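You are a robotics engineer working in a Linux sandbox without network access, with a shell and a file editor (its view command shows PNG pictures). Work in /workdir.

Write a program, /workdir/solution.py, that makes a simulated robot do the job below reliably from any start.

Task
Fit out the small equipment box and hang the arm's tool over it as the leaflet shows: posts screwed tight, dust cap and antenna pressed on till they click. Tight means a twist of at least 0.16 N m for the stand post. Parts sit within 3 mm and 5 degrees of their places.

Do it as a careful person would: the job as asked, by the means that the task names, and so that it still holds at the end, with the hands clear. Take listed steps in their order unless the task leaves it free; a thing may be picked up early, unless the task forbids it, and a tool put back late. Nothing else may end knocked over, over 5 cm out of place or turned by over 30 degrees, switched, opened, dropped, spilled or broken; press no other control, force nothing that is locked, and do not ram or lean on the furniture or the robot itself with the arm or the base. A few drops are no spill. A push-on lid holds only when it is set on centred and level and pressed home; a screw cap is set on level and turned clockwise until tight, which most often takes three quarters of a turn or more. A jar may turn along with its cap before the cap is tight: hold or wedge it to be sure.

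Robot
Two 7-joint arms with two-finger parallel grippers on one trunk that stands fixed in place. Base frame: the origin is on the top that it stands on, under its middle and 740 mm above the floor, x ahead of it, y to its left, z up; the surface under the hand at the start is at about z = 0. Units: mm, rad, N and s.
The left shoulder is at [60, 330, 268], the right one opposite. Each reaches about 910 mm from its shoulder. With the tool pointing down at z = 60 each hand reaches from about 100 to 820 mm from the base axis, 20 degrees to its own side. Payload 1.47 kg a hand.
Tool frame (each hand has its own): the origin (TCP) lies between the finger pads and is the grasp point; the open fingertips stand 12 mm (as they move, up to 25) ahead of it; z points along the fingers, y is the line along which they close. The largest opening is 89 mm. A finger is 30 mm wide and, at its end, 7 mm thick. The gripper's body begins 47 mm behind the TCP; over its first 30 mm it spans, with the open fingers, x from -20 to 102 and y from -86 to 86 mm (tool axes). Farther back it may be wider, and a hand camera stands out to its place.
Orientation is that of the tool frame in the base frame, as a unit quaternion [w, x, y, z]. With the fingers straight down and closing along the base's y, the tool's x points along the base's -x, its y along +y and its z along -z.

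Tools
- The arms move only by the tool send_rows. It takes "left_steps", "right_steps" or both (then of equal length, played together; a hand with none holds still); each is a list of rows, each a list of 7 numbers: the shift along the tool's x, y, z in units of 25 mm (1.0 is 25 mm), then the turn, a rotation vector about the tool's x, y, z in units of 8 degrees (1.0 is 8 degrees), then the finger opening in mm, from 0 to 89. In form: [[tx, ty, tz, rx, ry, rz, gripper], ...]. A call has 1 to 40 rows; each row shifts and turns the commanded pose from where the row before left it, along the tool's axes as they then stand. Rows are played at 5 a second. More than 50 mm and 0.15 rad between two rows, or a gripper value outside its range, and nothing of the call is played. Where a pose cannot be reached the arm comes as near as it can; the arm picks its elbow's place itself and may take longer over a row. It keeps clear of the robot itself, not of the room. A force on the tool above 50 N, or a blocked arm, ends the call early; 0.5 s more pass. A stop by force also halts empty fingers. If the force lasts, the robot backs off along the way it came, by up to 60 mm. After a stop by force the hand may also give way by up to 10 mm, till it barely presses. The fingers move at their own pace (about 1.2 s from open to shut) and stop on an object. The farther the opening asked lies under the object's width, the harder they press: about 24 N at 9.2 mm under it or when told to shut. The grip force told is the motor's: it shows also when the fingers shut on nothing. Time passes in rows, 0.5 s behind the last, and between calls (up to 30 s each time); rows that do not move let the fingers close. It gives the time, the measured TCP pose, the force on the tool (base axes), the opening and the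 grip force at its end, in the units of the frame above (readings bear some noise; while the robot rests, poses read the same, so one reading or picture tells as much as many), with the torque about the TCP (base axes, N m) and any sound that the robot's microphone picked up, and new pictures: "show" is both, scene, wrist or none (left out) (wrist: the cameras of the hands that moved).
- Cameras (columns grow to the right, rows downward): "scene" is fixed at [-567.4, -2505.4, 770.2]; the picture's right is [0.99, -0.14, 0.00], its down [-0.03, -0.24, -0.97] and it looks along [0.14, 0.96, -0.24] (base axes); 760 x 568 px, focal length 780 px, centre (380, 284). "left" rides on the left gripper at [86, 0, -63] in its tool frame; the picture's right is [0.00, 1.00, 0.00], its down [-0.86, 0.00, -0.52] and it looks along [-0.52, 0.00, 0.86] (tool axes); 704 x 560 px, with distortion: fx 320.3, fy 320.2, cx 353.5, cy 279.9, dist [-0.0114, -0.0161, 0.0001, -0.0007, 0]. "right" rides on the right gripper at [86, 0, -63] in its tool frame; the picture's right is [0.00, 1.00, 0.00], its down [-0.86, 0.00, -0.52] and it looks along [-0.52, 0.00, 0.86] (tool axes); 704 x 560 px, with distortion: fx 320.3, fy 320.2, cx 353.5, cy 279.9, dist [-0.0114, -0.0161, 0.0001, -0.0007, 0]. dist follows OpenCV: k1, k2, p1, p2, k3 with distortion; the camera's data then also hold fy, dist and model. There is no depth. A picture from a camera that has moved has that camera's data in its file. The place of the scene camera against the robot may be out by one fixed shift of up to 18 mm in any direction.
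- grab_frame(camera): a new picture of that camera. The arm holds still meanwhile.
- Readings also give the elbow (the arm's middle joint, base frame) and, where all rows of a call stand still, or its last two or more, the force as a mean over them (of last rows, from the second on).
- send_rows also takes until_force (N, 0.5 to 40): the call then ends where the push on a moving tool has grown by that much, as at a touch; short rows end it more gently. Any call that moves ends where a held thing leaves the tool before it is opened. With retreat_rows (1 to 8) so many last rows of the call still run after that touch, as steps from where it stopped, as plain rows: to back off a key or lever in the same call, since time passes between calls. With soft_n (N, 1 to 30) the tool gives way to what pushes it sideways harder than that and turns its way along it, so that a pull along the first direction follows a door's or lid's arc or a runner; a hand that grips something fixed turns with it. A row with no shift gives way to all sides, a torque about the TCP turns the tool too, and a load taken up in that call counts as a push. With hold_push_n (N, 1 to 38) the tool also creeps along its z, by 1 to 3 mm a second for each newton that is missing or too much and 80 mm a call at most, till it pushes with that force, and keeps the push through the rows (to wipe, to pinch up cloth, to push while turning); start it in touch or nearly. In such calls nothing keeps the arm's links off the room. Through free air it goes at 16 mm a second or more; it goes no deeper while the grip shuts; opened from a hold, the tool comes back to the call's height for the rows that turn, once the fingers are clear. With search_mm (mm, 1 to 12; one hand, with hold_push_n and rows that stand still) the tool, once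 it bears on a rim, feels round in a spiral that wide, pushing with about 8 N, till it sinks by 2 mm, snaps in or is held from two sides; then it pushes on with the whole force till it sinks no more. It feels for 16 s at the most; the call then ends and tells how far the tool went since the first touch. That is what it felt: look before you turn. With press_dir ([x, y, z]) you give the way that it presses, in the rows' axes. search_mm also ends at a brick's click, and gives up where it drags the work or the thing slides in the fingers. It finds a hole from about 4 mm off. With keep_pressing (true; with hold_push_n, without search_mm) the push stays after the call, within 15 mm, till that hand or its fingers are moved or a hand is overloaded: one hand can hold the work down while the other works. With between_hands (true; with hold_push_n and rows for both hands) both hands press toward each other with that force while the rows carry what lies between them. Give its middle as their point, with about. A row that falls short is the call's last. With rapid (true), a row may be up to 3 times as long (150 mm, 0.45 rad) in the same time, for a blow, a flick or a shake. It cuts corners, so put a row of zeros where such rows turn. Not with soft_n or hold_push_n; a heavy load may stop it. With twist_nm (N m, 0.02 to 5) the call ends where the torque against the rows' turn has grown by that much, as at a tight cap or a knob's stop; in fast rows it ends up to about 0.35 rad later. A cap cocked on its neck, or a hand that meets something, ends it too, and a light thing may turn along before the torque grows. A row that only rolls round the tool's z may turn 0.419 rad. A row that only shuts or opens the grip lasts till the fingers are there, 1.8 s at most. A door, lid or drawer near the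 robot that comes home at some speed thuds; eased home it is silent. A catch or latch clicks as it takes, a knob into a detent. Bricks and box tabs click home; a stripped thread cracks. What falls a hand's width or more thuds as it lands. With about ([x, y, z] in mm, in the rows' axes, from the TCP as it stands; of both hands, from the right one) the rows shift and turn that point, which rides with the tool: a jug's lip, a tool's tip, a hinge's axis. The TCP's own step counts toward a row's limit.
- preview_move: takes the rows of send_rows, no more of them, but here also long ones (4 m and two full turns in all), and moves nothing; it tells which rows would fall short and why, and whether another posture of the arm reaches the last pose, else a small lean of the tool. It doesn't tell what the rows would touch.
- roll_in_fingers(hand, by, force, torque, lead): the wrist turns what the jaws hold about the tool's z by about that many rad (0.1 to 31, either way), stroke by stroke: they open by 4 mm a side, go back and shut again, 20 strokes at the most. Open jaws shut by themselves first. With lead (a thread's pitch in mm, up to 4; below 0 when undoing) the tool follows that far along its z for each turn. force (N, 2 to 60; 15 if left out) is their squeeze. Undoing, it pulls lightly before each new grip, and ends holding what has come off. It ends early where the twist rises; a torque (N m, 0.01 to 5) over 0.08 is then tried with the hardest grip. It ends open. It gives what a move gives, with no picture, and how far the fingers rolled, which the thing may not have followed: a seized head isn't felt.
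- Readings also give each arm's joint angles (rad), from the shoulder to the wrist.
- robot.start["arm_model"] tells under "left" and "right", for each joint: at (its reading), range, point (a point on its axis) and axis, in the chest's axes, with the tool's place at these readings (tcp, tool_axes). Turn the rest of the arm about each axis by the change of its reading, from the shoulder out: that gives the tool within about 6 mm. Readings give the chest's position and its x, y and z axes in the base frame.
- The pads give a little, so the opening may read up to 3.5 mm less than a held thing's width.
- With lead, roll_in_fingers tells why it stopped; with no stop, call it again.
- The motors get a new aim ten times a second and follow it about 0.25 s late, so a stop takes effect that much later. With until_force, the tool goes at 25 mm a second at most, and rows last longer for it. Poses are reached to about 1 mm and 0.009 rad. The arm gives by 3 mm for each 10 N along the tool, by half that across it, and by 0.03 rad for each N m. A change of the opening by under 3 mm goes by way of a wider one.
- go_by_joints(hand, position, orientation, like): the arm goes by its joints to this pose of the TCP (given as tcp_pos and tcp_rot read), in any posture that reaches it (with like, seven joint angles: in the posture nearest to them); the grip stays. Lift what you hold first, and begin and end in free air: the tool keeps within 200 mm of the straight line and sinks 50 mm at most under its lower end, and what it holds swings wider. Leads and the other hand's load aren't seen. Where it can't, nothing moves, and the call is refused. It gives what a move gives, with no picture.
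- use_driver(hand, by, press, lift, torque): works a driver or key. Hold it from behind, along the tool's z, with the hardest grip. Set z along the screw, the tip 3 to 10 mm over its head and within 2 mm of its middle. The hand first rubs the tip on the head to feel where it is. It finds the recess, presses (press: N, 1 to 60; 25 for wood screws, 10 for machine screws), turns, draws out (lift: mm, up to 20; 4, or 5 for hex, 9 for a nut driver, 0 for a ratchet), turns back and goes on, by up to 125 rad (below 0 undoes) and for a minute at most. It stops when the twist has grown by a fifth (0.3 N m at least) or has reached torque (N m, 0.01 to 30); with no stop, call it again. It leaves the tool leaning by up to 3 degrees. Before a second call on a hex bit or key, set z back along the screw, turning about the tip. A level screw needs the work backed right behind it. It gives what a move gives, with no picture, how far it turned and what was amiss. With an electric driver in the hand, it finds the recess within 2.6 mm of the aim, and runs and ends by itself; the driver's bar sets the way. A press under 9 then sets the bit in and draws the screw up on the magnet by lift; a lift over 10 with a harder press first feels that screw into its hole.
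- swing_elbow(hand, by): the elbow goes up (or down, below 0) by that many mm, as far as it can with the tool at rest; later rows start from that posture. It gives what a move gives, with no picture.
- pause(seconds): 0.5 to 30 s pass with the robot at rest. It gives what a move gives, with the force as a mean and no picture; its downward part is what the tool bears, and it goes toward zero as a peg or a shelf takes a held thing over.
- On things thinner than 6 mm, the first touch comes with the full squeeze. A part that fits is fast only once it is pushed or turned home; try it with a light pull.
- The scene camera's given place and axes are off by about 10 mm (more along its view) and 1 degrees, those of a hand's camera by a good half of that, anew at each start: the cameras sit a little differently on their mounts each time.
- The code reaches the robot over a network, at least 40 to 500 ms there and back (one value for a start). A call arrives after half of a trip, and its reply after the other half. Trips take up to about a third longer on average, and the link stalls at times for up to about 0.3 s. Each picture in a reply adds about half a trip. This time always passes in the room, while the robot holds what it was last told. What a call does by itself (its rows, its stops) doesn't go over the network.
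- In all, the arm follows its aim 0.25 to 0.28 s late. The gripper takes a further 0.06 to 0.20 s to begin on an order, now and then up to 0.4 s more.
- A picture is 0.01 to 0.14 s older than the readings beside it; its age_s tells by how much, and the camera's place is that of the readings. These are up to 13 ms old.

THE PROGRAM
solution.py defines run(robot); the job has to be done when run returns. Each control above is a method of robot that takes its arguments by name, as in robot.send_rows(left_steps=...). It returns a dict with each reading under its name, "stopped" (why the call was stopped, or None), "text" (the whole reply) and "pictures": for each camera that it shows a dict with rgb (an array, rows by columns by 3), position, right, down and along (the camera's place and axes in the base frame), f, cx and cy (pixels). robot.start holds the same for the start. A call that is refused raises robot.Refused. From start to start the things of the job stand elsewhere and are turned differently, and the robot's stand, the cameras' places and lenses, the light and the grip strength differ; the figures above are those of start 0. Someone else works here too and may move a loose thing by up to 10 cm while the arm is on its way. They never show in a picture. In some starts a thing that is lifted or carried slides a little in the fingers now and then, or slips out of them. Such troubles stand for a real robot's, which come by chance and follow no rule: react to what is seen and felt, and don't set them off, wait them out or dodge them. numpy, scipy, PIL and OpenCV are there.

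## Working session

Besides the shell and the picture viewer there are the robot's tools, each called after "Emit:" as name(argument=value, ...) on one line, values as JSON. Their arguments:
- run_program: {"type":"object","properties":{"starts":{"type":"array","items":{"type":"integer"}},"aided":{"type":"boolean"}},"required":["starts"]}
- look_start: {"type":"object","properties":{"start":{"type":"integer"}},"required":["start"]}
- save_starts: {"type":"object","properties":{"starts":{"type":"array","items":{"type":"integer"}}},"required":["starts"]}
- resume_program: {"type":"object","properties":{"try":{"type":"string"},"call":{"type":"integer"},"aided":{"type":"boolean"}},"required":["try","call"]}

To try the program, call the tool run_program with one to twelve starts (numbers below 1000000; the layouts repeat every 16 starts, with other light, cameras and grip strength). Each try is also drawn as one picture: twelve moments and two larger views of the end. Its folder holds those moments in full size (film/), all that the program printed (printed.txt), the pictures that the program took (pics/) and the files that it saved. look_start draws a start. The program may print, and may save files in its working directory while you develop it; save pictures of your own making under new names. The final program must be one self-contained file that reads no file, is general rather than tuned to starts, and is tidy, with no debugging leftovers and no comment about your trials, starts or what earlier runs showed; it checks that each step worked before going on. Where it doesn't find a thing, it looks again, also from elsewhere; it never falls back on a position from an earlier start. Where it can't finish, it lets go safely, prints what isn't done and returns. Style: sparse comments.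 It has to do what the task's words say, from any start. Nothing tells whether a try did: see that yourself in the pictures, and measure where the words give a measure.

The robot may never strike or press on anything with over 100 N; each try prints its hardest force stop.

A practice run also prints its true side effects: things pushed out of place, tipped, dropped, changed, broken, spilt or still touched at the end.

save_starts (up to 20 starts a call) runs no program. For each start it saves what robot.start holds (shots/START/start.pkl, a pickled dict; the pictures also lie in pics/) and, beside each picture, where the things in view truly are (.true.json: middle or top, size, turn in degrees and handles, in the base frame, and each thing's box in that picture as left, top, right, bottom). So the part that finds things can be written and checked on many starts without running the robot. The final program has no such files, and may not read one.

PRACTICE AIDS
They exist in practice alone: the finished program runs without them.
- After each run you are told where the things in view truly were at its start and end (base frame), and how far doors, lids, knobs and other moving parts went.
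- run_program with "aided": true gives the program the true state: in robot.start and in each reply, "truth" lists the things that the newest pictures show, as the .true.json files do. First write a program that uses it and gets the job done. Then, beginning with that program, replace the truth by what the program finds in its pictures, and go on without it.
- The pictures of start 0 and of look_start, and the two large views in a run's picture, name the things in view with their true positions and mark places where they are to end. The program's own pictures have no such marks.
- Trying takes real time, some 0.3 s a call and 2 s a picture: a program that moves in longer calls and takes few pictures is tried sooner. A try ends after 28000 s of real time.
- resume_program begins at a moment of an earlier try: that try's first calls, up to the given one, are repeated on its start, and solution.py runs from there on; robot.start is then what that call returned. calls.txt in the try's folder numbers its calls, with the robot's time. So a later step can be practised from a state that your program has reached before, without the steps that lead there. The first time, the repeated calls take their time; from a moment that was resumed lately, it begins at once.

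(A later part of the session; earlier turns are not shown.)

Emit:
run_program(starts=[20,21,22,23,24,25,26,27,28,29,30,31], aided=true)

```text
start 20: the program ran to its end; ended at 89 s after 50 calls; force stops 0; side effects: none; picture: runs/011_start20/film.png
truly, at the start (base frame, mm): small round nest middle [210.0, 74.0, 27.0], turned 19.0 degrees; small oblong nest middle [168.0, -191.0, 27.0], turned 93.0 degrees; red lock pin middle [220.0, -121.0, 8.0], turned -107.0 degrees; tool bridge middle [399.0, 345.0, 6.0], turned 1.0 degrees; gripper tool middle [89.0, 465.0, 65.0], turned 6.0 degrees; stub antenna middle [377.0, -214.0, 77.0], turned -113.0 degrees; stand post middle [438.0, -196.0, 88.0], turned -113.0 degrees; stand post middle [408.0, -270.0, 88.0], turned -113.0 degrees; small equipment box middle [360.0, 110.0, 50.0], turned -90.0 degrees; peg block middle [377.0, -214.0, 19.0], turned -113.0 degrees; tool stand leaflet middle [629.0, 92.0, 133.0], turned -91.0 degrees; transit cradle middle [340.0, 470.0, 53.0], turned -90.0 degrees
truly, at the end (base frame, mm): small round nest middle [210.0, 74.0, 27.0], turned 19.0 degrees; small oblong nest middle [168.0, -191.0, 27.0], turned 93.0 degrees; red lock pin middle [87.0, 93.0, 8.0], turned -137.0 degrees; tool bridge middle [399.0, 345.0, 6.0], turned 1.0 degrees; gripper tool middle [89.0, 465.0, 65.0], turned 6.0 degrees; yellow dust cap middle [169.0, 167.0, 10.0], turned 120.0 degrees; stub antenna middle [377.0, -214.0, 77.0], turned -113.0 degrees; stand post middle [438.0, -196.0, 88.0], turned -113.0 degrees; stand post middle [408.0, -270.0, 88.0], turned -113.0 degrees; transit cradle middle [340.0, 470.0, 53.0], turned -90.0 degrees
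[-0.    0.16  0.08] dq [-0.01  0.    0.01  0.    0.01 -0.   -0.01] t 36.1 None
jgo left [330. 110. 350.] err [-0.3  0.6 -0.3] [-0.24 -0.08  0.16] dq [-0.05 -0.01  0.03  0.01  0.02 -0.   -0.01] t 38.0 None
jgo left [330. 110. 350.] err [-0.1  0.1 -0.3] [ 0.    0.   -0.16] dq [-0.  0.  0.  0.  0. -0. -0.] t 42.5 None
jgo left [330. 110. 200.] err [ 0.6  0.4 -0.3] [0.08 0.08 0.  ] dq [-0.01  0.    0.01 -0.    0.    0.   -0.01] t 44.0 None
jgo left [330. 110. 350.] err [-0.2  0.2  0. ] [-0.08 -0.08  0.  ] dq [-0.02 -0.    0.02  0.    0.01 -0.   -0.01] t 45.9 None
jgo left [390. 520. 400.] err [-0.2  0.6  0.4] [ 0.06  0.1  -0.26] dq [ 0.02  0.   -0.01 -0.   -0.   -0.   -0.  ] t 48.3 None
jgo right [ 520.  -459.3  381.4] err [ 0.4  1.  -0.4] [-0.13  0.01 -0.08] dq [ 0.03 -0.   -0.03  0.    0.   -0.    0.  ] t 49.9 None
jgo right [ 461.  -343.9  409.7] err [-0.1 -0.3 -0.1] [-0.11  0.16 -0.01] dq [-0.01  0.    0.01 -0.   -0.    0.   -0.  ] t 54.1 None
jgo right [ 360.7 -110.   391.4] err [-0.   0.1  0.4] [-0.32 -0.04 -0.17] dq [ 0.03  0.   -0.02 -0.   -0.02  0.01  0.02] t 56.7 None
jgo right [ 260.2 -188.6  394.7] err [ 0.   0.1 -0.1] [ 0.13 -0.07 -0.09] dq [-0.01 -0.    0.01  0.    0.   -0.   -0.  ] t 59.2 None
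jgo right [191.9 -64.6 381.4] err [-0.2 -0.1  0.2] [-0.27 -0.09  0.08] dq [-0.08  0.    0.06  0.    0.02 -0.01 -0.03] t 63.1 None
jgo right [ 197.3 -457.2  386.9] err [-0.2  0.1  0. ] [-0.02 -0.05 -0.22] dq [ 0.02 -0.   -0.01  0.   -0.01 -0.    0.02] t 67.6 None
jgo right [ 359.4 -219.2  407. ] err [0.1 0.3 0.2] [-0.07  0.09 -0.2 ] dq [-0.05  0.    0.03 -0.    0.01  0.   -0.01] t 72.1 None
jgo right [330. 110. 350.] err [0.  0.3 0.4] [-0.32  0.16 -0.16] dq [ 0.03  0.01 -0.04 -0.01  0.    0.01 -0.  ] t 74.4 None
jgo right [330. 110. 200.] err [ 0.3 -0.7 -0.6] [-0.08  0.08  0.  ] dq [ 0.02  0.   -0.02 -0.    0.    0.   -0.  ] t 75.8 None
jgo right [330. 110. 350.] err [ 0.1 -0.5 -0.6] [ 0.16 -0.    0.  ] dq [ 0.   -0.   -0.    0.01 -0.   -0.   -0.  ] t 77.8 None
jgo right [330. 110. 350.] err [ 0.1 -0.4  0.3] [-0.08 -0.08 -0.  ] dq [-0.06  0.    0.07 -0.   -0.01  0.    0.01] t 82.2 None
jgo right [330. 110. 200.] err [-0.5 -0.2 -0.5] [-0.16 -0.   -0.  ] dq [-0.08  0.    0.09 -0.   -0.02  0.    0.02] t 83.8 None
jgo right [330. 110. 350.] err [0.5 0.1 0.2] [-0.08 -0.08 -0.  ] dq [-0.1   0.    0.11 -0.   -0.02 -0.    0.01] t 85.7 None
jgo right [ 390. -520.  400.] err [-0.1  0.2  0.1] [0.   0.   0.16] dq [ 0.03 -0.   -0.02  0.   -0.   -0.    0.  ] t 89.1 None

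start 21: the program ran to its end; ended at 83 s after 50 calls; force stops 0; side effects: none; picture: runs/011_start21/film.png
truly, at the start (base frame, mm): small round nest middle [161.0, 97.0, 27.0], turned 148.0 degrees; small oblong nest middle [156.0, -51.0, 27.0], turned 33.0 degrees; red lock pin middle [216.0, -171.0, 8.0], turned -177.0 degrees; tool bridge middle [312.0, 313.0, 6.0], turned -1.0 degrees; gripper tool middle [197.0, 481.0, 65.0], turned 132.0 degrees; yellow dust cap middle [211.0, 190.0, 10.0], turned -92.0 degrees; stub antenna middle [340.0, -185.0, 77.0], turned -60.0 degrees; stand post middle [364.0, -125.0, 88.0], turned -60.0 degrees; stand post middle [404.0, -195.0, 88.0], turned -60.0 degrees; peg block middle [340.0, -185.0, 19.0], turned -60.0 degrees; transit cradle middle [340.0, 470.0, 53.0], turned -90.0 degrees; small equipment box middle [360.0, 110.0, 50.0], turned -90.0 degrees; tool stand leaflet middle [613.0, 61.0, 133.0], turned -90.0 degrees
truly, at the end (base frame, mm): small round nest middle [161.0, 97.0, 27.0], turned 148.0 degrees; small oblong nest middle [156.0, -51.0, 27.0], turned 33.0 degrees; red lock pin middle [216.0, -171.0, 8.0], turned -177.0 degrees; red lock pin middle [122.0, -164.0, 8.0], turned 25.0 degrees; tool bridge middle [312.0, 313.0, 6.0], turned -1.0 degrees; gripper tool middle [197.0, 481.0, 65.0], turned 132.0 degrees; yellow dust cap middle [211.0, 190.0, 10.0], turned -92.0 degrees; stub antenna middle [340.0, -185.0, 77.0], turned -60.0 degrees; stand post middle [364.0, -125.0, 88.0], turned -60.0 degrees; stand post middle [404.0, -195.0, 88.0], turned -60.0 degrees; transit cradle middle [340.0, 470.0, 53.0], turned -90.0 degrees
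rr [-0.1  0.5  0.1] [ 0.08  0.08 -0.  ] dq [-0.01 -0.    0.    0.   -0.    0.   -0.  ] t 35.0 None
jgo left [330. 110. 350.] err [-0.1 -0.3 -0.3] [-0.08 -0.08 -0.  ] dq [-0.04 -0.    0.03  0.    0.01 -0.   -0.01] t 36.6 None
jgo left [330. 110. 350.] err [ 0.  -0.1 -0.3] [ 0.    0.   -0.16] dq [ 0.01 -0.   -0.01  0.   -0.   -0.   -0.  ] t 40.9 None
jgo left [330. 110. 200.] err [-0.5 -0.1 -0.2] [ 0.08  0.08 -0.08] dq [ 0.  0. -0. -0. -0.  0. -0.] t 42.3 None
jgo left [330. 110. 350.] err [-0.1  0.2 -0.6] [-0.08 -0.08 -0.16] dq [-0.01 -0.    0.01  0.    0.   -0.   -0.  ] t 43.8 None
jgo left [390. 520. 400.] err [-0.1 -0.9  0. ] [ 0.1  -0.06 -0.  ] dq [ 0.03 -0.   -0.02  0.   -0.01 -0.    0.01] t 46.7 None
jgo right [ 520.  -459.3  381.4] err [-0.9 -0.5  1. ] [-0.13  0.17 -0.05] dq [ 0.03 -0.   -0.03 -0.    0.    0.01  0.  ] t 48.8 None
jgo right [ 461.  -343.9  409.7] err [-0.1  0.4  0.3] [0.12 0.18 0.11] dq [-0.03  0.    0.02 -0.    0.01  0.   -0.01] t 52.6 None
jgo right [ 360.7 -110.   391.4] err [-0.   0.2 -0.4] [-0.15  0.08  0.21] dq [ 0.03  0.   -0.02 -0.   -0.01  0.01  0.01] t 54.9 None
jgo right [ 260.2 -188.6  394.7] err [-0.1 -0.5 -0. ] [ 0.14 -0.07  0.02] dq [-0.01 -0.    0.01  0.    0.   -0.   -0.01] t 56.9 None
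jgo right [191.9 -64.6 381.4] err [-0.  -0.3  0.3] [-0.16  0.11 -0.04] dq [-0.08  0.    0.06 -0.    0.02 -0.   -0.03] t 60.5 None
jgo right [ 197.3 -457.2  386.9] err [0.3 0.1 0.4] [ 0.15 -0.2   0.04] dq [ 0.01  0.   -0.01 -0.   -0.    0.    0.01] t 64.6 None
jgo right [ 359.4 -219.2  407. ] err [0.2 0.4 0. ] [ 0.09  0.07 -0.2 ] dq [-0.04 -0.    0.03  0.    0.02 -0.   -0.01] t 68.8 None
jgo right [330. 110. 350.] err [-0.2  0.2 -0.1] [-0.08  0.24 -0.08] dq [ 0.03  0.   -0.03 -0.01  0.01  0.01 -0.  ] t 70.7 None
jgo right [330. 110. 200.] err [-0.1 -0.3 -0.8] [0.   0.32 0.08] dq [ 0.01  0.   -0.01 -0.    0.01  0.   -0.01] t 72.0 None
jgo right [330. 110. 350.] err [ 0.1 -0.4  0. ] [0.24 0.08 0.  ] dq [-0. -0.  0.  0.  0. -0. -0.] t 73.5 None
jgo right [330. 110. 350.] err [ 0.5  0.1 -0.4] [0.08 0.08 0.16] dq [-0.07  0.    0.08  0.   -0.01 -0.    0.  ] t 77.8 None
jgo right [330. 110. 200.] err [-0.4 -0.2  0. ] [-0.    0.16  0.16] dq [-0.09  0.    0.1  -0.   -0.02  0.    0.01] t 79.1 None
jgo right [330. 110. 350.] err [ 0.1 -0.1 -0.1] [0.32 0.   0.16] dq [-0.11 -0.    0.12  0.01 -0.01 -0.01  0.01] t 80.7 None
jgo right [ 390. -520.  400.] err [-0.4 -0.8  0.2] [ 0.06 -0.1  -0.16] dq [ 0.03 -0.   -0.02  0.   -0.   -0.    0.01] t 83.3 None

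start 22: the program ran to its end; ended at 88 s after 50 calls; force stops 0; side effects: none; picture: runs/011_start22/film.png
truly, at the start (base frame, mm): small round nest middle [7.0, 226.0, 27.0], turned 57.0 degrees; small oblong nest middle [30.0, -150.0, 27.0], turned 104.0 degrees; red lock pin middle [94.0, -20.0, 8.0], turned 81.0 degrees; red lock pin middle [274.0, -321.0, 8.0], turned 49.0 degrees; tool bridge middle [312.0, 223.0, 6.0], turned -2.0 degrees; gripper tool middle [331.0, 363.0, 39.0], turned -38.0 degrees; stub antenna middle [312.0, -258.0, 77.0], turned -110.0 degrees; stand post middle [373.0, -237.0, 88.0], turned -110.0 degrees; stand post middle [346.0, -312.0, 88.0], turned -110.0 degrees; tool stand leaflet middle [530.0, 2.0, 133.0], turned -90.0 degrees; small equipment box middle [260.0, 10.0, 50.0], turned -90.0 degrees; transit cradle middle [219.0, 372.0, 53.0], turned -125.0 degrees; peg block middle [312.0, -258.0, 19.0], turned -110.0 degrees
truly, at the end (base frame, mm): small round nest middle [7.0, 226.0, 27.0], turned 57.0 degrees; small oblong nest middle [30.0, -150.0, 27.0], turned 104.0 degrees; red lock pin middle [94.0, -20.0, 8.0], turned 81.0 degrees; red lock pin middle [274.0, -321.0, 8.0], turned 49.0 degrees; tool bridge middle [312.0, 223.0, 6.0], turned -2.0 degrees; gripper tool middle [331.0, 363.0, 39.0], turned -38.0 degrees; yellow dust cap middle [68.0, 153.0, 10.0], turned -160.0 degrees; stub antenna middle [312.0, -258.0, 77.0], turned -110.0 degrees; stand post middle [373.0, -237.0, 88.0], turned -110.0 degrees; stand post middle [346.0, -312.0, 88.0], turned -110.0 degrees; transit cradle middle [219.0, 372.0, 53.0], turned -125.0 degrees
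 [ 0.08  0.08 -0.16] dq [-0.04  0.    0.04 -0.    0.02  0.   -0.02] t 35.9 None
jgo left [230.  10. 350.] err [0.1 0.1 0. ] [-0.08 -0.08 -0.08] dq [-0.09 -0.    0.07  0.    0.03 -0.   -0.03] t 37.8 None
jgo left [230.  10. 350.] err [0.1 0.1 0.1] [-0.   -0.16  0.08] dq [-0.02  0.    0.02 -0.    0.01  0.   -0.  ] t 42.2 None
jgo left [230.  10. 200.] err [0.3 0.1 0.6] [ 0.16 -0.    0.16] dq [-0.04  0.    0.04 -0.    0.01  0.01 -0.01] t 43.7 None
jgo left [230.  10. 350.] err [ 0.  -0.4  0.4] [-0.08 -0.08  0.16] dq [-0.06 -0.    0.05  0.    0.02 -0.   -0.01] t 45.6 None
jgo left [390. 520. 400.] err [0.  0.3 0.5] [ 0.04 -0.16 -0.  ] dq [ 0.01 -0.   -0.01  0.   -0.   -0.    0.  ] t 48.3 None
jgo right [ 520.  -459.3  381.4] err [0.5 0.3 0.1] [ 0.04  0.   -0.  ] dq [ 0.03  0.   -0.04 -0.    0.    0.   -0.  ] t 49.9 None
jgo right [ 461.  -343.9  409.7] err [-0.6  0.  -0.1] [-0.18 -0.08 -0.36] dq [-0.   -0.01  0.    0.   -0.   -0.    0.01] t 53.3 None
jgo right [ 360.7 -110.   391.4] err [-0.3 -0.1  0. ] [ 0.   -0.28 -0.  ] dq [ 0.03 -0.   -0.02  0.   -0.02  0.    0.01] t 55.9 None
jgo right [ 260.2 -188.6  394.7] err [-0.4 -0.   0.4] [-0.07 -0.14  0.18] dq [-0.01 -0.    0.01  0.   -0.   -0.   -0.  ] t 58.3 None
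jgo right [191.9 -64.6 381.4] err [0.2 0.2 0. ] [-0.08 -0.05 -0.11] dq [-0.08 -0.    0.06  0.    0.02 -0.01 -0.02] t 62.2 None
jgo right [ 197.3 -457.2  386.9] err [ 0.3 -0.4 -0.4] [-0.13  0.08 -0.12] dq [ 0.01 -0.   -0.    0.   -0.01 -0.    0.01] t 66.6 None
jgo right [ 359.4 -219.2  407. ] err [ 0.1  0.5 -0.5] [0.03 0.16 0.05] dq [-0.04  0.    0.03 -0.    0.02  0.   -0.01] t 71.1 None
jgo right [230.  10. 350.] err [-0.9  0.2 -0.2] [-0.16  0.    0.  ] dq [-0.06  0.    0.05 -0.    0.02  0.   -0.02] t 73.5 None
jgo right [230.  10. 200.] err [-0.2 -0.2 -0.2] [-0.16  0.16 -0.08] dq [-0.05  0.    0.04 -0.    0.01  0.01 -0.01] t 74.9 None
jgo right [230.  10. 350.] err [0.1 0.  0.3] [ 0.16 -0.    0.  ] dq [-0.09 -0.    0.07 -0.    0.02  0.   -0.02] t 76.8 None
jgo right [230.  10. 350.] err [ 0.1  0.1 -0.2] [ 0.08 -0.08  0.16] dq [ 0.01 -0.   -0.01  0.   -0.   -0.   -0.  ] t 81.2 None
jgo right [230.  10. 200.] err [0.1 0.4 0. ] [0.   0.   0.16] dq [-0.02  0.    0.02 -0.    0.    0.   -0.  ] t 82.6 None
jgo right [230.  10. 350.] err [-0.2  0.4  0.5] [ 0.24 -0.08  0.16] dq [-0.04 -0.    0.03  0.    0.01 -0.   -0.01] t 84.6 None
jgo right [ 390. -520.  400.] err [-0.7 -0.8  0.3] [-0.1  -0.06 -0.1 ] dq [ 0.02 -0.   -0.02  0.   -0.01 -0.    0.01] t 87.5 None

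start 23: the program ran to its end; ended at 78 s after 50 calls; force stops 0; side effects: none; picture: runs/011_start23/film.png
truly, at the start (base frame, mm): small round nest middle [202.0, 131.0, 27.0], turned -56.0 degrees; small oblong nest middle [204.0, -211.0, 27.0], turned 41.0 degrees; red lock pin middle [412.0, -369.0, 8.0], turned -138.0 degrees; red lock pin middle [161.0, -25.0, 8.0], turned -14.0 degrees; tool bridge middle [391.0, 253.0, 6.0], turned 1.0 degrees; gripper tool middle [204.0, 426.0, 65.0], turned -106.0 degrees; stub antenna middle [392.0, -246.0, 77.0], turned -96.0 degrees; stand post middle [446.0, -212.0, 88.0], turned -96.0 degrees; stand post middle [437.0, -291.0, 88.0], turned -96.0 degrees; small equipment box middle [360.0, 10.0, 50.0], turned -90.0 degrees; peg block middle [392.0, -246.0, 19.0], turned -96.0 degrees; tool stand leaflet middle [604.0, -43.0, 133.0], turned -84.0 degrees; transit cradle middle [340.0, 370.0, 53.0], turned -90.0 degrees
truly, at the end (base frame, mm): small round nest middle [202.0, 131.0, 27.0], turned -56.0 degrees; small oblong nest middle [204.0, -211.0, 27.0], turned 41.0 degrees; red lock pin middle [412.0, -369.0, 8.0], turned -138.0 degrees; red lock pin middle [161.0, -25.0, 8.0], turned -14.0 degrees; tool bridge middle [391.0, 253.0, 6.0], turned 1.0 degrees; gripper tool middle [204.0, 426.0, 65.0], turned -106.0 degrees; yellow dust cap middle [102.0, 229.0, 10.0], turned 122.0 degrees; stub antenna middle [392.0, -246.0, 77.0], turned -96.0 degrees; stand post middle [446.0, -212.0, 88.0], turned -96.0 degrees; stand post middle [437.0, -291.0, 88.0], turned -96.0 degrees; transit cradle middle [340.0, 370.0, 53.0], turned -90.0 degrees
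.24  0.08 -0.08] dq [-0.04  0.    0.04 -0.    0.01 -0.   -0.01] t 31.4 None
jgo left [330.  10. 350.] err [-0.6  0.2  0. ] [-0.32 -0.   -0.08] dq [-0.07 -0.01  0.06  0.01  0.02 -0.01 -0.01] t 32.9 None
jgo left [330.  10. 350.] err [-0.1  0.2 -0.5] [ 0.16 -0.    0.16] dq [ 0.02  0.   -0.02 -0.   -0.    0.    0.01] t 37.3 None
jgo left [330.  10. 200.] err [ 0.2 -0.5 -0.5] [0.24 0.08 0.16] dq [ 0.    0.   -0.   -0.   -0.    0.    0.01] t 38.6 None
jgo left [330.  10. 350.] err [ 0.4 -0.2 -0.1] [ 0.08 -0.08  0.32] dq [-0.01 -0.    0.01 -0.    0.   -0.    0.  ] t 40.2 None
jgo left [390. 520. 400.] err [-0.9  0.   0. ] [-0.11 -0.2  -0.  ] dq [ 0.02 -0.01 -0.02  0.01 -0.   -0.    0.  ] t 42.5 None
jgo right [ 520.  -459.3  381.4] err [ 0.1 -0.   0.3] [ 0.03  0.33 -0.02] dq [ 0.03  0.   -0.03 -0.01  0.    0.01  0.  ] t 43.8 None
jgo right [ 461.  -343.9  409.7] err [-0.2 -0.5  0.5] [ 0.05 -0.17 -0.23] dq [-0.01 -0.    0.01  0.    0.   -0.   -0.  ] t 46.9 None
jgo right [ 360.7 -110.   391.4] err [-0.2 -0.3  0.4] [-0.11  0.08 -0.02] dq [ 0.03  0.   -0.02 -0.   -0.01  0.01  0.01] t 49.1 None
jgo right [ 260.2 -188.6  394.7] err [-0.2 -0.1  0.3] [-0.12 -0.04 -0.08] dq [-0.01 -0.    0.01  0.    0.   -0.   -0.  ] t 51.2 None
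jgo right [191.9 -64.6 381.4] err [ 0.2  0.3 -0.1] [ 0.14 -0.15 -0.18] dq [-0.08 -0.    0.06  0.    0.02 -0.01 -0.02] t 55.1 None
jgo right [ 197.3 -457.2  386.9] err [ 0.   0.4 -0.2] [ 0.17 -0.09  0.04] dq [ 0.02  0.   -0.01 -0.   -0.01 -0.    0.01] t 59.2 None
jgo right [ 359.4 -219.2  407. ] err [0.1 0.5 0.2] [ 0.16 -0.03 -0.11] dq [-0.04 -0.    0.03  0.    0.02 -0.   -0.01] t 63.4 None
jgo right [330.  10. 350.] err [-0.2  0.6  0. ] [-0.08 -0.08 -0.16] dq [-0.03  0.    0.03 -0.    0.    0.    0.  ] t 65.1 None
jgo right [330.  10. 200.] err [-0.4  0.  -0.3] [-0.08  0.08 -0.08] dq [-0.05 -0.    0.05 -0.    0.01  0.   -0.  ] t 66.4 None
jgo right [330.  10. 350.] err [ 0.1 -0.3 -0.1] [ 0.24 -0.08 -0.16] dq [-0.08 -0.    0.07  0.    0.01 -0.   -0.01] t 68.0 None
jgo right [330.  10. 350.] err [ 0.2  0.1 -0.3] [-0.16 -0.   -0.  ] dq [ 0.05  0.   -0.04  0.   -0.01  0.    0.01] t 72.3 None
jgo right [330.  10. 200.] err [-0.1  0.2 -0.1] [-0.16 -0.   -0.16] dq [ 0.02  0.   -0.02 -0.   -0.    0.    0.  ] t 73.6 None
jgo right [330.  10. 350.] err [0.  0.3 0. ] [ 0.08 -0.08 -0.08] dq [ 0. -0. -0.  0. -0. -0.  0.] t 75.1 None
jgo right [ 390. -520.  400.] err [0.5 1.2 0. ] [-0.2  -0.11 -0.1 ] dq [ 0.02 -0.   -0.02  0.   -0.   -0.    0.01] t 78.3 None

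start 24: the program ran to its end; ended at 76 s after 50 calls; force stops 0; side effects: none; picture: runs/011_start24/film.png
truly, at the start (base frame, mm): small round nest middle [173.0, -138.0, 27.0], turned 132.0 degrees; small oblong nest middle [190.0, -371.0, 27.0], turned 60.0 degrees; red lock pin middle [35.0, -111.0, 8.0], turned -66.0 degrees; red lock pin middle [491.0, -209.0, 8.0], turned 121.0 degrees; tool bridge middle [348.0, 251.0, 6.0], turned -2.0 degrees; gripper tool middle [217.0, 420.0, 65.0], turned -101.0 degrees; yellow dust cap middle [132.0, 100.0, 10.0], turned -84.0 degrees; stub antenna middle [361.0, -235.0, 77.0], turned -80.0 degrees; stand post middle [404.0, -187.0, 88.0], turned -80.0 degrees; stand post middle [417.0, -266.0, 88.0], turned -80.0 degrees; small equipment box middle [360.0, 10.0, 50.0], turned -90.0 degrees; tool stand leaflet middle [613.0, 105.0, 133.0], turned -95.0 degrees; peg block middle [361.0, -235.0, 19.0], turned -80.0 degrees; transit cradle middle [340.0, 370.0, 53.0], turned -90.0 degrees
truly, at the end (base frame, mm): small round nest middle [173.0, -138.0, 27.0], turned 132.0 degrees; small oblong nest middle [190.0, -371.0, 27.0], turned 60.0 degrees; red lock pin middle [35.0, -111.0, 8.0], turned -66.0 degrees; red lock pin middle [491.0, -209.0, 8.0], turned 121.0 degrees; tool bridge middle [348.0, 251.0, 6.0], turned -2.0 degrees; gripper tool middle [217.0, 420.0, 65.0], turned -101.0 degrees; yellow dust cap middle [132.0, 100.0, 10.0], turned -84.0 degrees; stub antenna middle [361.0, -235.0, 77.0], turned -80.0 degrees; stand post middle [404.0, -187.0, 88.0], turned -80.0 degrees; stand post middle [417.0, -266.0, 88.0], turned -80.0 degrees; transit cradle middle [340.0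, 370.0, 53.0], turned -90.0 degrees
dq [-0.05  0.    0.05 -0.    0.01  0.   -0.01] t 30.4 None
jgo left [330.  10. 350.] err [-0.4  0.2  0.1] [-0.16 -0.16 -0.08] dq [-0.08 -0.    0.07  0.    0.01 -0.   -0.01] t 31.9 None
jgo left [330.  10. 350.] err [-0.2  0.4 -0.3] [ 0.    0.16 -0.16] dq [ 0.03  0.   -0.03  0.   -0.    0.    0.  ] t 36.2 None
jgo left [330.  10. 200.] err [-0.1 -0.1  0.2] [ 0.08  0.08 -0.08] dq [ 0.01  0.   -0.01 -0.   -0.    0.   -0.  ] t 37.5 None
jgo left [330.  10. 350.] err [-0.4  0.4  0.1] [-0.16  0.   -0.08] dq [-0.01 -0.    0.    0.    0.   -0.   -0.  ] t 39.0 None
jgo left [390. 520. 400.] err [-0.4  1.1 -0.1] [-0.3   0.17 -0.1 ] dq [ 0.02  0.   -0.02 -0.01 -0.    0.01 -0.  ] t 41.2 None
jgo right [ 520.  -459.3  381.4] err [0.5 0.5 1. ] [-0.21  0.07  0.09] dq [ 0.03  0.   -0.03 -0.01  0.    0.01 -0.  ] t 42.5 None
jgo right [ 461.  -343.9  409.7] err [-0.2 -0.1 -0. ] [-0.18 -0.31 -0.02] dq [ 0.01 -0.   -0.    0.   -0.   -0.    0.  ] t 45.5 None
jgo right [ 360.7 -110.   391.4] err [-0.2 -0.1  0.5] [-0.23 -0.04 -0.04] dq [ 0.02 -0.   -0.02 -0.   -0.01  0.01  0.01] t 47.6 None
jgo right [ 260.2 -188.6  394.7] err [-0.1  0.2 -0.4] [-0.12 -0.04 -0.19] dq [-0.01 -0.    0.01  0.    0.   -0.   -0.  ] t 49.7 None
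jgo right [191.9 -64.6 381.4] err [-0.1  0.3 -0.1] [-0.03 -0.2  -0.09] dq [-0.08  0.    0.06  0.    0.02 -0.01 -0.02] t 53.2 None
jgo right [ 197.3 -457.2  386.9] err [ 0.2 -0.1 -0.2] [-0.03  0.08  0.02] dq [ 0.02  0.   -0.01  0.   -0.01 -0.    0.01] t 57.2 None
jgo right [ 359.4 -219.2  407. ] err [ 0.3 -0.  -0.3] [ 0.04 -0.25  0.05] dq [-0.05 -0.    0.03  0.    0.02 -0.   -0.02] t 61.3 None
jgo right [330.  10. 350.] err [-0.7  0.3 -0.5] [-0.24 -0.08  0.  ] dq [-0.02  0.    0.02  0.   -0.    0.    0.  ] t 63.1 None
jgo right [330.  10. 200.] err [-0.1 -0.4 -0.6] [-0.32  0.   -0.16] dq [-0.04  0.    0.04 -0.    0.    0.   -0.  ] t 64.4 None
jgo right [330.  10. 350.] err [0.  0.1 0.7] [-0.   -0.16 -0.16] dq [-0.07 -0.    0.07  0.    0.01 -0.   -0.01] t 65.9 None
jgo right [330.  10. 350.] err [0.5 0.1 0. ] [ 0.16  0.   -0.32] dq [ 0.05 -0.   -0.05  0.   -0.   -0.    0.01] t 70.2 None
jgo right [330.  10. 200.] err [ 0.3 -0.5  0.1] [-0.    0.16  0.16] dq [ 0.03 -0.   -0.03  0.   -0.    0.   -0.  ] t 71.5 None
jgo right [330.  10. 350.] err [-0.1  0.1  0.2] [ 0.24 -0.08  0.16] dq [ 0.01 -0.01 -0.01  0.    0.   -0.   -0.  ] t 72.9 None
jgo right [ 390. -520.  400.] err [ 0.4  0.1 -0.1] [-0.1  -0.06 -0.1 ] dq [ 0.03 -0.   -0.02  0.   -0.01 -0.    0.01] t 76.0 None

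start 25: the program crashed; ended at 29 s after 18 calls; force stops 0; side effects: none; picture: runs/011_start25/film.png
truly, at the start (base frame, mm): small round nest middle [183.0, -73.0, 27.0], turned 9.0 degrees; small oblong nest middle [522.0, -452.0, 27.0], turned 30.0 degrees; red lock pin middle [209.0, -559.0, 8.0], turned 134.0 degrees; red lock pin middle [184.0, -230.0, 8.0], turned 70.0 degrees; tool bridge middle [400.0, 40.0, 6.0], turned -6.0 degrees; gripper tool middle [115.0, 98.0, 65.0], turned 110.0 degrees; yellow dust cap middle [200.0, 161.0, 10.0], turned 44.0 degrees; stub antenna middle [361.0, -489.0, 77.0], turned -65.0 degrees; stand post middle [389.0, -432.0, 88.0], turned -65.0 degrees; stand post middle [423.0, -504.0, 88.0], turned -65.0 degrees; tool stand leaflet middle [631.0, -181.0, 133.0], turned -89.0 degrees; small equipment box middle [360.0, -190.0, 50.0], turned -90.0 degrees; transit cradle middle [340.0, 170.0, 53.0], turned -90.0 degrees
truly, at the end (base frame, mm): small round nest middle [183.0, -73.0, 27.0], turned 9.0 degrees; small oblong nest middle [522.0, -452.0, 27.0], turned 30.0 degrees; red lock pin middle [209.0, -559.0, 8.0], turned 134.0 degrees; red lock pin middle [184.0, -230.0, 8.0], turned 70.0 degrees; tool bridge middle [400.0, 40.0, 6.0], turned -6.0 degrees; gripper tool middle [115.0, 98.0, 65.0], turned 110.0 degrees; yellow dust cap middle [200.0, 161.0, 10.0], turned 44.0 degrees; stub antenna middle [361.0, -489.0, 77.0], turned -65.0 degrees; stand post middle [389.0, -432.0, 88.0], turned -65.0 degrees; stand post middle [423.0, -504.0, 88.0], turned -65.0 degrees; transit cradle middle [340.0, 170.0, 53.0], turned -90.0 degrees; peg block middle [361.0, -489.0, 19.0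], turned -65.0 degrees
go left [533.6  -2.  410. ] err [ 0.9 -0.7  1.3] [-0.11  0.    0.11] q [0.401, 0.545, 0.417, 0.789, -0.218, 1.84, -2.436] F [-0.3, 0.0, -1.5] t 1.3
go right [ 186.5 -709.8  410. ] err [ 0.2 -0.7  0.3] [0. 0. 0.] q [-1.606, -0.237, 0.297, 1.754, 0.068, 1.614, 1.829] F [0.3, 0.1, 0.2] t 2.1
jgo right [ 390. -520.  400.] err [ 0.5  0.3 -0.2] [-0.06  0.1   0.1 ] dq [-0.01  0.    0.01  0.    0.   -0.   -0.  ] t 6.7 None
jgo left [390. 520. 400.] err [-1.1  1.  -0.2] [-0.43 -0.28  0.1 ] dq [ 0.02 -0.   -0.02  0.    0.   -0.    0.  ] t 8.7 None
jgo left [520.  459.3 381.4] err [ 0.3 -0.3  0.7] [0.13 0.17 0.05] dq [ 0.03  0.   -0.03 -0.01  0.    0.01  0.  ] t 10.0 None
jgo left [461.  343.9 409.7] err [ 0.5  0.2 -0. ] [ 0.19 -0.2   0.02] dq [ 0.   -0.    0.    0.   -0.   -0.01 -0.  ] t 13.1 None
jgo left [360.7 110.  391.4] err [-0.5 -0.4  0. ] [ 0.15 -0.04 -0.21] dq [ 0.03  0.   -0.02 -0.   -0.01  0.01  0.01] t 15.3 None
jgo left [260.2 188.6 394.7] err [-0.3 -0.1 -0.4] [ 0.1  -0.4  -0.15] dq [-0.01 -0.01  0.01  0.    0.   -0.   -0.01] t 17.4 None
jgo left [191.9  64.6 381.4] err [-0.1 -0.7 -0.7] [ 0.13 -0.15  0.11] dq [-0.08  0.    0.06  0.    0.02 -0.01 -0.02] t 20.9 None
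jgo left [197.3 457.2 386.9] err [ 0.3  0.1 -0.3] [-0.1   0.04  0.09] dq [ 0.02  0.   -0.01 -0.   -0.01 -0.    0.01] t 25.1 None
jgo left [359.4 219.2 407. ] err [-0.2 -0.1  0.1] [ 0.09 -0.07  0.11] dq [-0.04 -0.    0.03  0.    0.01 -0.   -0.01] t 29.2 None
Traceback (most recent call last):
  File "solution.py", line 123, in run
    x,y,_=box['centre']; a=D(box['yaw']+90); x-=30*math.cos(a); y-=30*math.sin(a)
          ~~~^^^^^^^^^^
TypeError: 'NoneType' object is not subscriptable

start 26: the program ran to its end; ended at 81 s after 50 calls; force stops 0; side effects: none; picture: runs/011_start26/film.png
truly, at the start (base frame, mm): small round nest middle [151.0, 29.0, 27.0], turned 139.0 degrees; small oblong nest middle [188.0, -257.0, 27.0], turned 32.0 degrees; red lock pin middle [444.0, -365.0, 8.0], turned -171.0 degrees; red lock pin middle [496.0, -42.0, 8.0], turned -39.0 degrees; tool bridge middle [376.0, 210.0, 6.0], turned 1.0 degrees; gripper tool middle [208.0, 259.0, 65.0], turned 74.0 degrees; yellow dust cap middle [499.0, 408.0, 10.0], turned 110.0 degrees; stub antenna middle [376.0, -241.0, 77.0], turned -83.0 degrees; stand post middle [421.0, -196.0, 88.0], turned -83.0 degrees; stand post middle [431.0, -275.0, 88.0], turned -83.0 degrees; peg block middle [376.0, -241.0, 19.0], turned -83.0 degrees; small equipment box middle [360.0, 10.0, 50.0], turned -90.0 degrees; tool stand leaflet middle [634.0, 10.0, 133.0], turned -90.0 degrees; transit cradle middle [340.0, 370.0, 53.0], turned -90.0 degrees
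truly, at the end (base frame, mm): small round nest middle [151.0, 29.0, 27.0], turned 139.0 degrees; small oblong nest middle [188.0, -257.0, 27.0], turned 32.0 degrees; red lock pin middle [444.0, -365.0, 8.0], turned -171.0 degrees; red lock pin middle [496.0, -42.0, 8.0], turned -39.0 degrees; tool bridge middle [376.0, 210.0, 6.0], turned 1.0 degrees; gripper tool middle [208.0, 259.0, 65.0], turned 74.0 degrees; yellow dust cap middle [499.0, 408.0, 10.0], turned 110.0 degrees; stub antenna middle [376.0, -241.0, 77.0], turned -83.0 degrees; stand post middle [421.0, -196.0, 88.0], turned -83.0 degrees; stand post middle [431.0, -275.0, 88.0], turned -83.0 degrees; transit cradle middle [340.0, 370.0, 53.0], turned -90.0 degrees
7] [0.16 0.   0.16] dq [-0.05  0.    0.05 -0.    0.01  0.   -0.  ] t 33.6 None
jgo left [330.  10. 350.] err [ 0.  -0.1 -0.1] [ 0.   -0.16  0.16] dq [-0.07 -0.    0.07  0.    0.01 -0.   -0.01] t 35.2 None
jgo left [330.  10. 350.] err [ 0.1  0.2 -0.4] [-0.16  0.    0.  ] dq [ 0.05 -0.   -0.04  0.   -0.01 -0.    0.01] t 39.5 None
jgo left [330.  10. 200.] err [ 0.2  0.  -0.5] [-0.16  0.    0.  ] dq [ 0.02  0.   -0.03  0.   -0.   -0.    0.  ] t 41.0 None
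jgo left [330.  10. 350.] err [-0.3 -0.3 -0.1] [-0.24 -0.08  0.  ] dq [ 0.01 -0.   -0.01  0.    0.   -0.    0.  ] t 42.6 None
jgo left [390. 520. 400.] err [-0.7  0.5 -0.2] [-0.1   0.06 -0.  ] dq [ 0.02  0.   -0.01  0.   -0.    0.    0.  ] t 44.9 None
jgo right [ 520.  -459.3  381.4] err [ 0.1  0.9 -0.7] [ 0.03  0.17 -0.05] dq [ 0.03  0.   -0.03 -0.    0.    0.    0.  ] t 46.4 None
jgo right [ 461.  -343.9  409.7] err [ 0.3  0.2 -0.2] [0.13 0.06 0.  ] dq [-0.  0.  0. -0.  0.  0. -0.] t 49.5 None
jgo right [ 360.7 -110.   391.4] err [ 0.2 -0.2 -0.2] [-0.13 -0.04  0.09] dq [ 0.02  0.   -0.02 -0.   -0.01  0.    0.01] t 51.8 None
jgo right [ 260.2 -188.6  394.7] err [-0.1 -0.4 -0.6] [-0.04  0.11  0.17] dq [-0.01  0.    0.01  0.    0.    0.   -0.01] t 53.9 None
jgo right [191.9 -64.6 381.4] err [-0.  -0.2  0.3] [ 0.19 -0.05 -0.19] dq [-0.07 -0.    0.05  0.    0.02 -0.01 -0.02] t 57.5 None
jgo right [ 197.3 -457.2  386.9] err [-0.2 -0.3 -0.5] [ 0.    0.17 -0.11] dq [ 0.02  0.   -0.    0.   -0.01 -0.    0.02] t 61.6 None
jgo right [ 359.4 -219.2  407. ] err [0.6 0.3 0.4] [-0.09 -0.07  0.05] dq [-0.05  0.    0.03 -0.    0.01  0.   -0.02] t 65.9 None
jgo right [330.  10. 350.] err [-0.2  0.1  0.1] [-0.08  0.24  0.16] dq [-0.01  0.    0.01 -0.    0.    0.   -0.  ] t 67.8 None
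jgo right [330.  10. 200.] err [-0.2  0.3 -0.1] [-0.08  0.24  0.16] dq [-0.04  0.    0.04 -0.01  0.01  0.01 -0.01] t 69.1 None
jgo right [330.  10. 350.] err [ 0.  -0.3  0.3] [0.08 0.08 0.16] dq [-0.07 -0.    0.06  0.    0.01 -0.   -0.01] t 70.7 None
jgo right [330.  10. 350.] err [ 0.   0.2 -0.4] [ 0.   -0.16  0.16] dq [ 0.06 -0.   -0.05  0.   -0.01 -0.    0.01] t 75.0 None
jgo right [330.  10. 200.] err [ 0.5 -0.1 -0.6] [ 0.  0. -0.] dq [ 0.03  0.   -0.03 -0.   -0.    0.    0.  ] t 76.4 None
jgo right [330.  10. 350.] err [-0.1  0.3 -0.1] [ 0.24 -0.08  0.16] dq [ 0.01 -0.   -0.01  0.   -0.   -0.    0.  ] t 77.9 None
jgo right [ 390. -520.  400.] err [ 0.2  0.  -0.5] [-0.16  0.04 -0.1 ] dq [ 0.02  0.   -0.01  0.   -0.   -0.    0.01] t 81.1 None

start 27: the program ran to its end; ended at 83 s after 50 calls; force stops 0; side effects: none; picture: runs/011_start27/film.png
truly, at the start (base frame, mm): small round nest middle [126.0, 18.0, 27.0], turned -109.0 degrees; small oblong nest middle [44.0, -197.0, 27.0], turned -107.0 degrees; red lock pin middle [139.0, -68.0, 8.0], turned 78.0 degrees; red lock pin middle [135.0, -116.0, 8.0], turned -69.0 degrees; tool bridge middle [397.0, 273.0, 6.0], turned 90.0 degrees; gripper tool middle [185.0, 329.0, 65.0], turned -90.0 degrees; yellow dust cap middle [124.0, 151.0, 10.0], turned -134.0 degrees; stub antenna middle [298.0, -287.0, 77.0], turned -87.0 degrees; stand post middle [346.0, -244.0, 88.0], turned -87.0 degrees; stand post middle [350.0, -324.0, 88.0], turned -87.0 degrees; tool stand leaflet middle [547.0, -97.0, 133.0], turned -94.0 degrees; small equipment box middle [310.0, -40.0, 50.0], turned -90.0 degrees; transit cradle middle [290.0, 320.0, 53.0], turned -90.0 degrees; peg block middle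 [298.0, -287.0, 19.0], turned -87.0 degrees
truly, at the end (base frame, mm): small round nest middle [126.0, 18.0, 27.0], turned -109.0 degrees; small oblong nest middle [44.0, -197.0, 27.0], turned -107.0 degrees; red lock pin middle [139.0, -68.0, 8.0], turned 78.0 degrees; red lock pin middle [135.0, -116.0, 8.0], turned -69.0 degrees; tool bridge middle [397.0, 273.0, 6.0], turned 90.0 degrees; gripper tool middle [185.0, 329.0, 65.0], turned -90.0 degrees; yellow dust cap middle [124.0, 151.0, 10.0], turned -134.0 degrees; stub antenna middle [298.0, -287.0, 77.0], turned -87.0 degrees; stand post middle [346.0, -244.0, 88.0], turned -87.0 degrees; stand post middle [350.0, -324.0, 88.0], turned -87.0 degrees; transit cradle middle [290.0, 320.0, 53.0], turned -90.0 degrees
6] dq [-0.09  0.    0.08 -0.    0.01  0.01 -0.  ] t 32.2 None
jgo left [280. -40. 350.] err [ 0.  -0.3  0.8] [0.   0.   0.08] dq [-0.11 -0.    0.1  -0.    0.02  0.   -0.01] t 33.9 None
jgo left [280. -40. 350.] err [ 0.1 -0.1 -0.3] [-0.16 -0.16 -0.16] dq [ 0.02 -0.   -0.02  0.01 -0.   -0.    0.  ] t 38.2 None
jgo left [280. -40. 200.] err [ 0.4 -0.1 -0.1] [-0.   -0.16 -0.16] dq [-0.01 -0.    0.01  0.   -0.   -0.   -0.  ] t 39.6 None
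jgo left [280. -40. 350.] err [-0.3  0.  -0.4] [-0.16 -0.16 -0.16] dq [-0.03 -0.01  0.03  0.01  0.   -0.01 -0.  ] t 41.2 None
jgo left [390. 520. 400.] err [-0.5  0.8  0.1] [-0.06 -0.1  -0.26] dq [ 0.02 -0.   -0.02  0.   -0.   -0.   -0.  ] t 43.8 None
jgo right [ 520.  -459.3  381.4] err [ 0.   0.2 -0.1] [-0.21  0.12 -0.23] dq [ 0.03 -0.   -0.04  0.    0.    0.    0.  ] t 45.9 None
jgo right [ 461.  -343.9  409.7] err [ 0.4 -0.2  0.2] [ 0.25  0.07 -0.11] dq [-0.02  0.    0.02 -0.    0.01  0.   -0.  ] t 49.8 None
jgo right [ 360.7 -110.   391.4] err [-0.3  0.2 -0.2] [-0.09  0.08 -0.13] dq [ 0.02  0.   -0.01 -0.   -0.01  0.01  0.01] t 52.1 None
jgo right [ 260.2 -188.6  394.7] err [ 0.2  0.1 -0.4] [-0.15  0.07  0.03] dq [-0.01  0.    0.01 -0.    0.   -0.   -0.01] t 54.3 None
jgo right [191.9 -64.6 381.4] err [-0.1 -0.   0. ] [ 0.08 -0.1   0.28] dq [-0.08 -0.    0.06  0.    0.02 -0.01 -0.03] t 58.0 None
jgo right [ 197.3 -457.2  386.9] err [ 0.3  0.2 -0.1] [ 0.11  0.04 -0.2 ] dq [ 0.01  0.   -0.   -0.   -0.    0.    0.01] t 62.2 None
jgo right [ 359.4 -219.2  407. ] err [0.2 0.2 0.1] [ 0.04 -0.25  0.05] dq [-0.05 -0.    0.03  0.    0.01 -0.   -0.02] t 66.4 None
jgo right [280. -40. 350.] err [ 0.5 -0.9  0. ] [-0.   -0.16 -0.16] dq [-0.06 -0.    0.05  0.    0.02 -0.   -0.02] t 69.0 None
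jgo right [280. -40. 200.] err [ 0.2 -0.5  0.2] [-0.   -0.16 -0.16] dq [-0.05 -0.    0.05  0.    0.01 -0.   -0.01] t 71.1 None
jgo right [280. -40. 350.] err [-0.2 -0.3  0. ] [ 0.16 -0.32 -0.16] dq [-0.09 -0.01  0.07  0.    0.02 -0.   -0.02] t 72.7 None
jgo right [280. -40. 350.] err [ 0.1  0.1 -0.4] [ 0.  0. -0.] dq [ 0.01  0.   -0.01  0.   -0.   -0.    0.  ] t 77.1 None
jgo right [280. -40. 200.] err [ 0.  -0.4 -0.5] [-0.08  0.08 -0.  ] dq [-0.01  0.    0.01 -0.    0.    0.   -0.  ] t 78.5 None
jgo right [280. -40. 350.] err [-0.2 -0.5  0.1] [ 0.08 -0.08 -0.  ] dq [-0.03 -0.    0.02  0.    0.01 -0.   -0.01] t 80.1 None
jgo right [ 390. -520.  400.] err [-0.4 -0.3  0.3] [-0.06  0.1   0.26] dq [ 0.02  0.   -0.02 -0.   -0.01  0.    0.  ] t 82.7 None

start 28: the program ran to its end; ended at 86 s after 50 calls; force stops 0; side effects: none; picture: runs/011_start28/film.png
truly, at the start (base frame, mm): small round nest middle [44.0, 130.0, 27.0], turned 108.0 degrees; small oblong nest middle [215.0, -45.0, 27.0], turned -79.0 degrees; red lock pin middle [224.0, -157.0, 8.0], turned 34.0 degrees; tool bridge middle [389.0, 241.0, 6.0], turned -8.0 degrees; gripper tool middle [170.0, 89.0, 65.0], turned -102.0 degrees; yellow dust cap middle [543.0, 339.0, 10.0], turned -150.0 degrees; stub antenna middle [293.0, -279.0, 77.0], turned -116.0 degrees; stand post middle [356.0, -265.0, 88.0], turned -116.0 degrees; stand post middle [321.0, -337.0, 88.0], turned -116.0 degrees; small equipment box middle [360.0, 10.0, 50.0], turned -90.0 degrees; transit cradle middle [340.0, 370.0, 53.0], turned -90.0 degrees; tool stand leaflet middle [603.0, -74.0, 133.0], turned -92.0 degrees; peg block middle [293.0, -279.0, 19.0], turned -116.0 degrees
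truly, at the end (base frame, mm): small round nest middle [44.0, 130.0, 27.0], turned 108.0 degrees; small oblong nest middle [215.0, -45.0, 27.0], turned -79.0 degrees; red lock pin middle [224.0, -157.0, 8.0], turned 34.0 degrees; red lock pin middle [109.0, -18.0, 8.0], turned 130.0 degrees; tool bridge middle [389.0, 241.0, 6.0], turned -8.0 degrees; gripper tool middle [170.0, 89.0, 65.0], turned -102.0 degrees; yellow dust cap middle [543.0, 339.0, 10.0], turned -150.0 degrees; stub antenna middle [293.0, -279.0, 77.0], turned -116.0 degrees; stand post middle [356.0, -265.0, 88.0], turned -116.0 degrees; stand post middle [321.0, -337.0, 88.0], turned -116.0 degrees; transit cradle middle [340.0, 370.0, 53.0], turned -90.0 degrees
4  0.08] dq [-0.05  0.    0.04 -0.    0.01  0.   -0.01] t 34.6 None
jgo left [330.  10. 350.] err [-0.2  0.2  0.4] [-0.32 -0.   -0.  ] dq [-0.07 -0.01  0.06  0.    0.02 -0.   -0.01] t 36.4 None
jgo left [330.  10. 350.] err [ 0.3 -0.1  0.1] [ 0.08 -0.08  0.08] dq [ 0.03  0.   -0.02 -0.   -0.01  0.    0.01] t 40.9 None
jgo left [330.  10. 200.] err [ 0.3 -0.6  0.3] [ 0.16 -0.    0.08] dq [ 0.01  0.   -0.   -0.   -0.    0.    0.01] t 42.3 None
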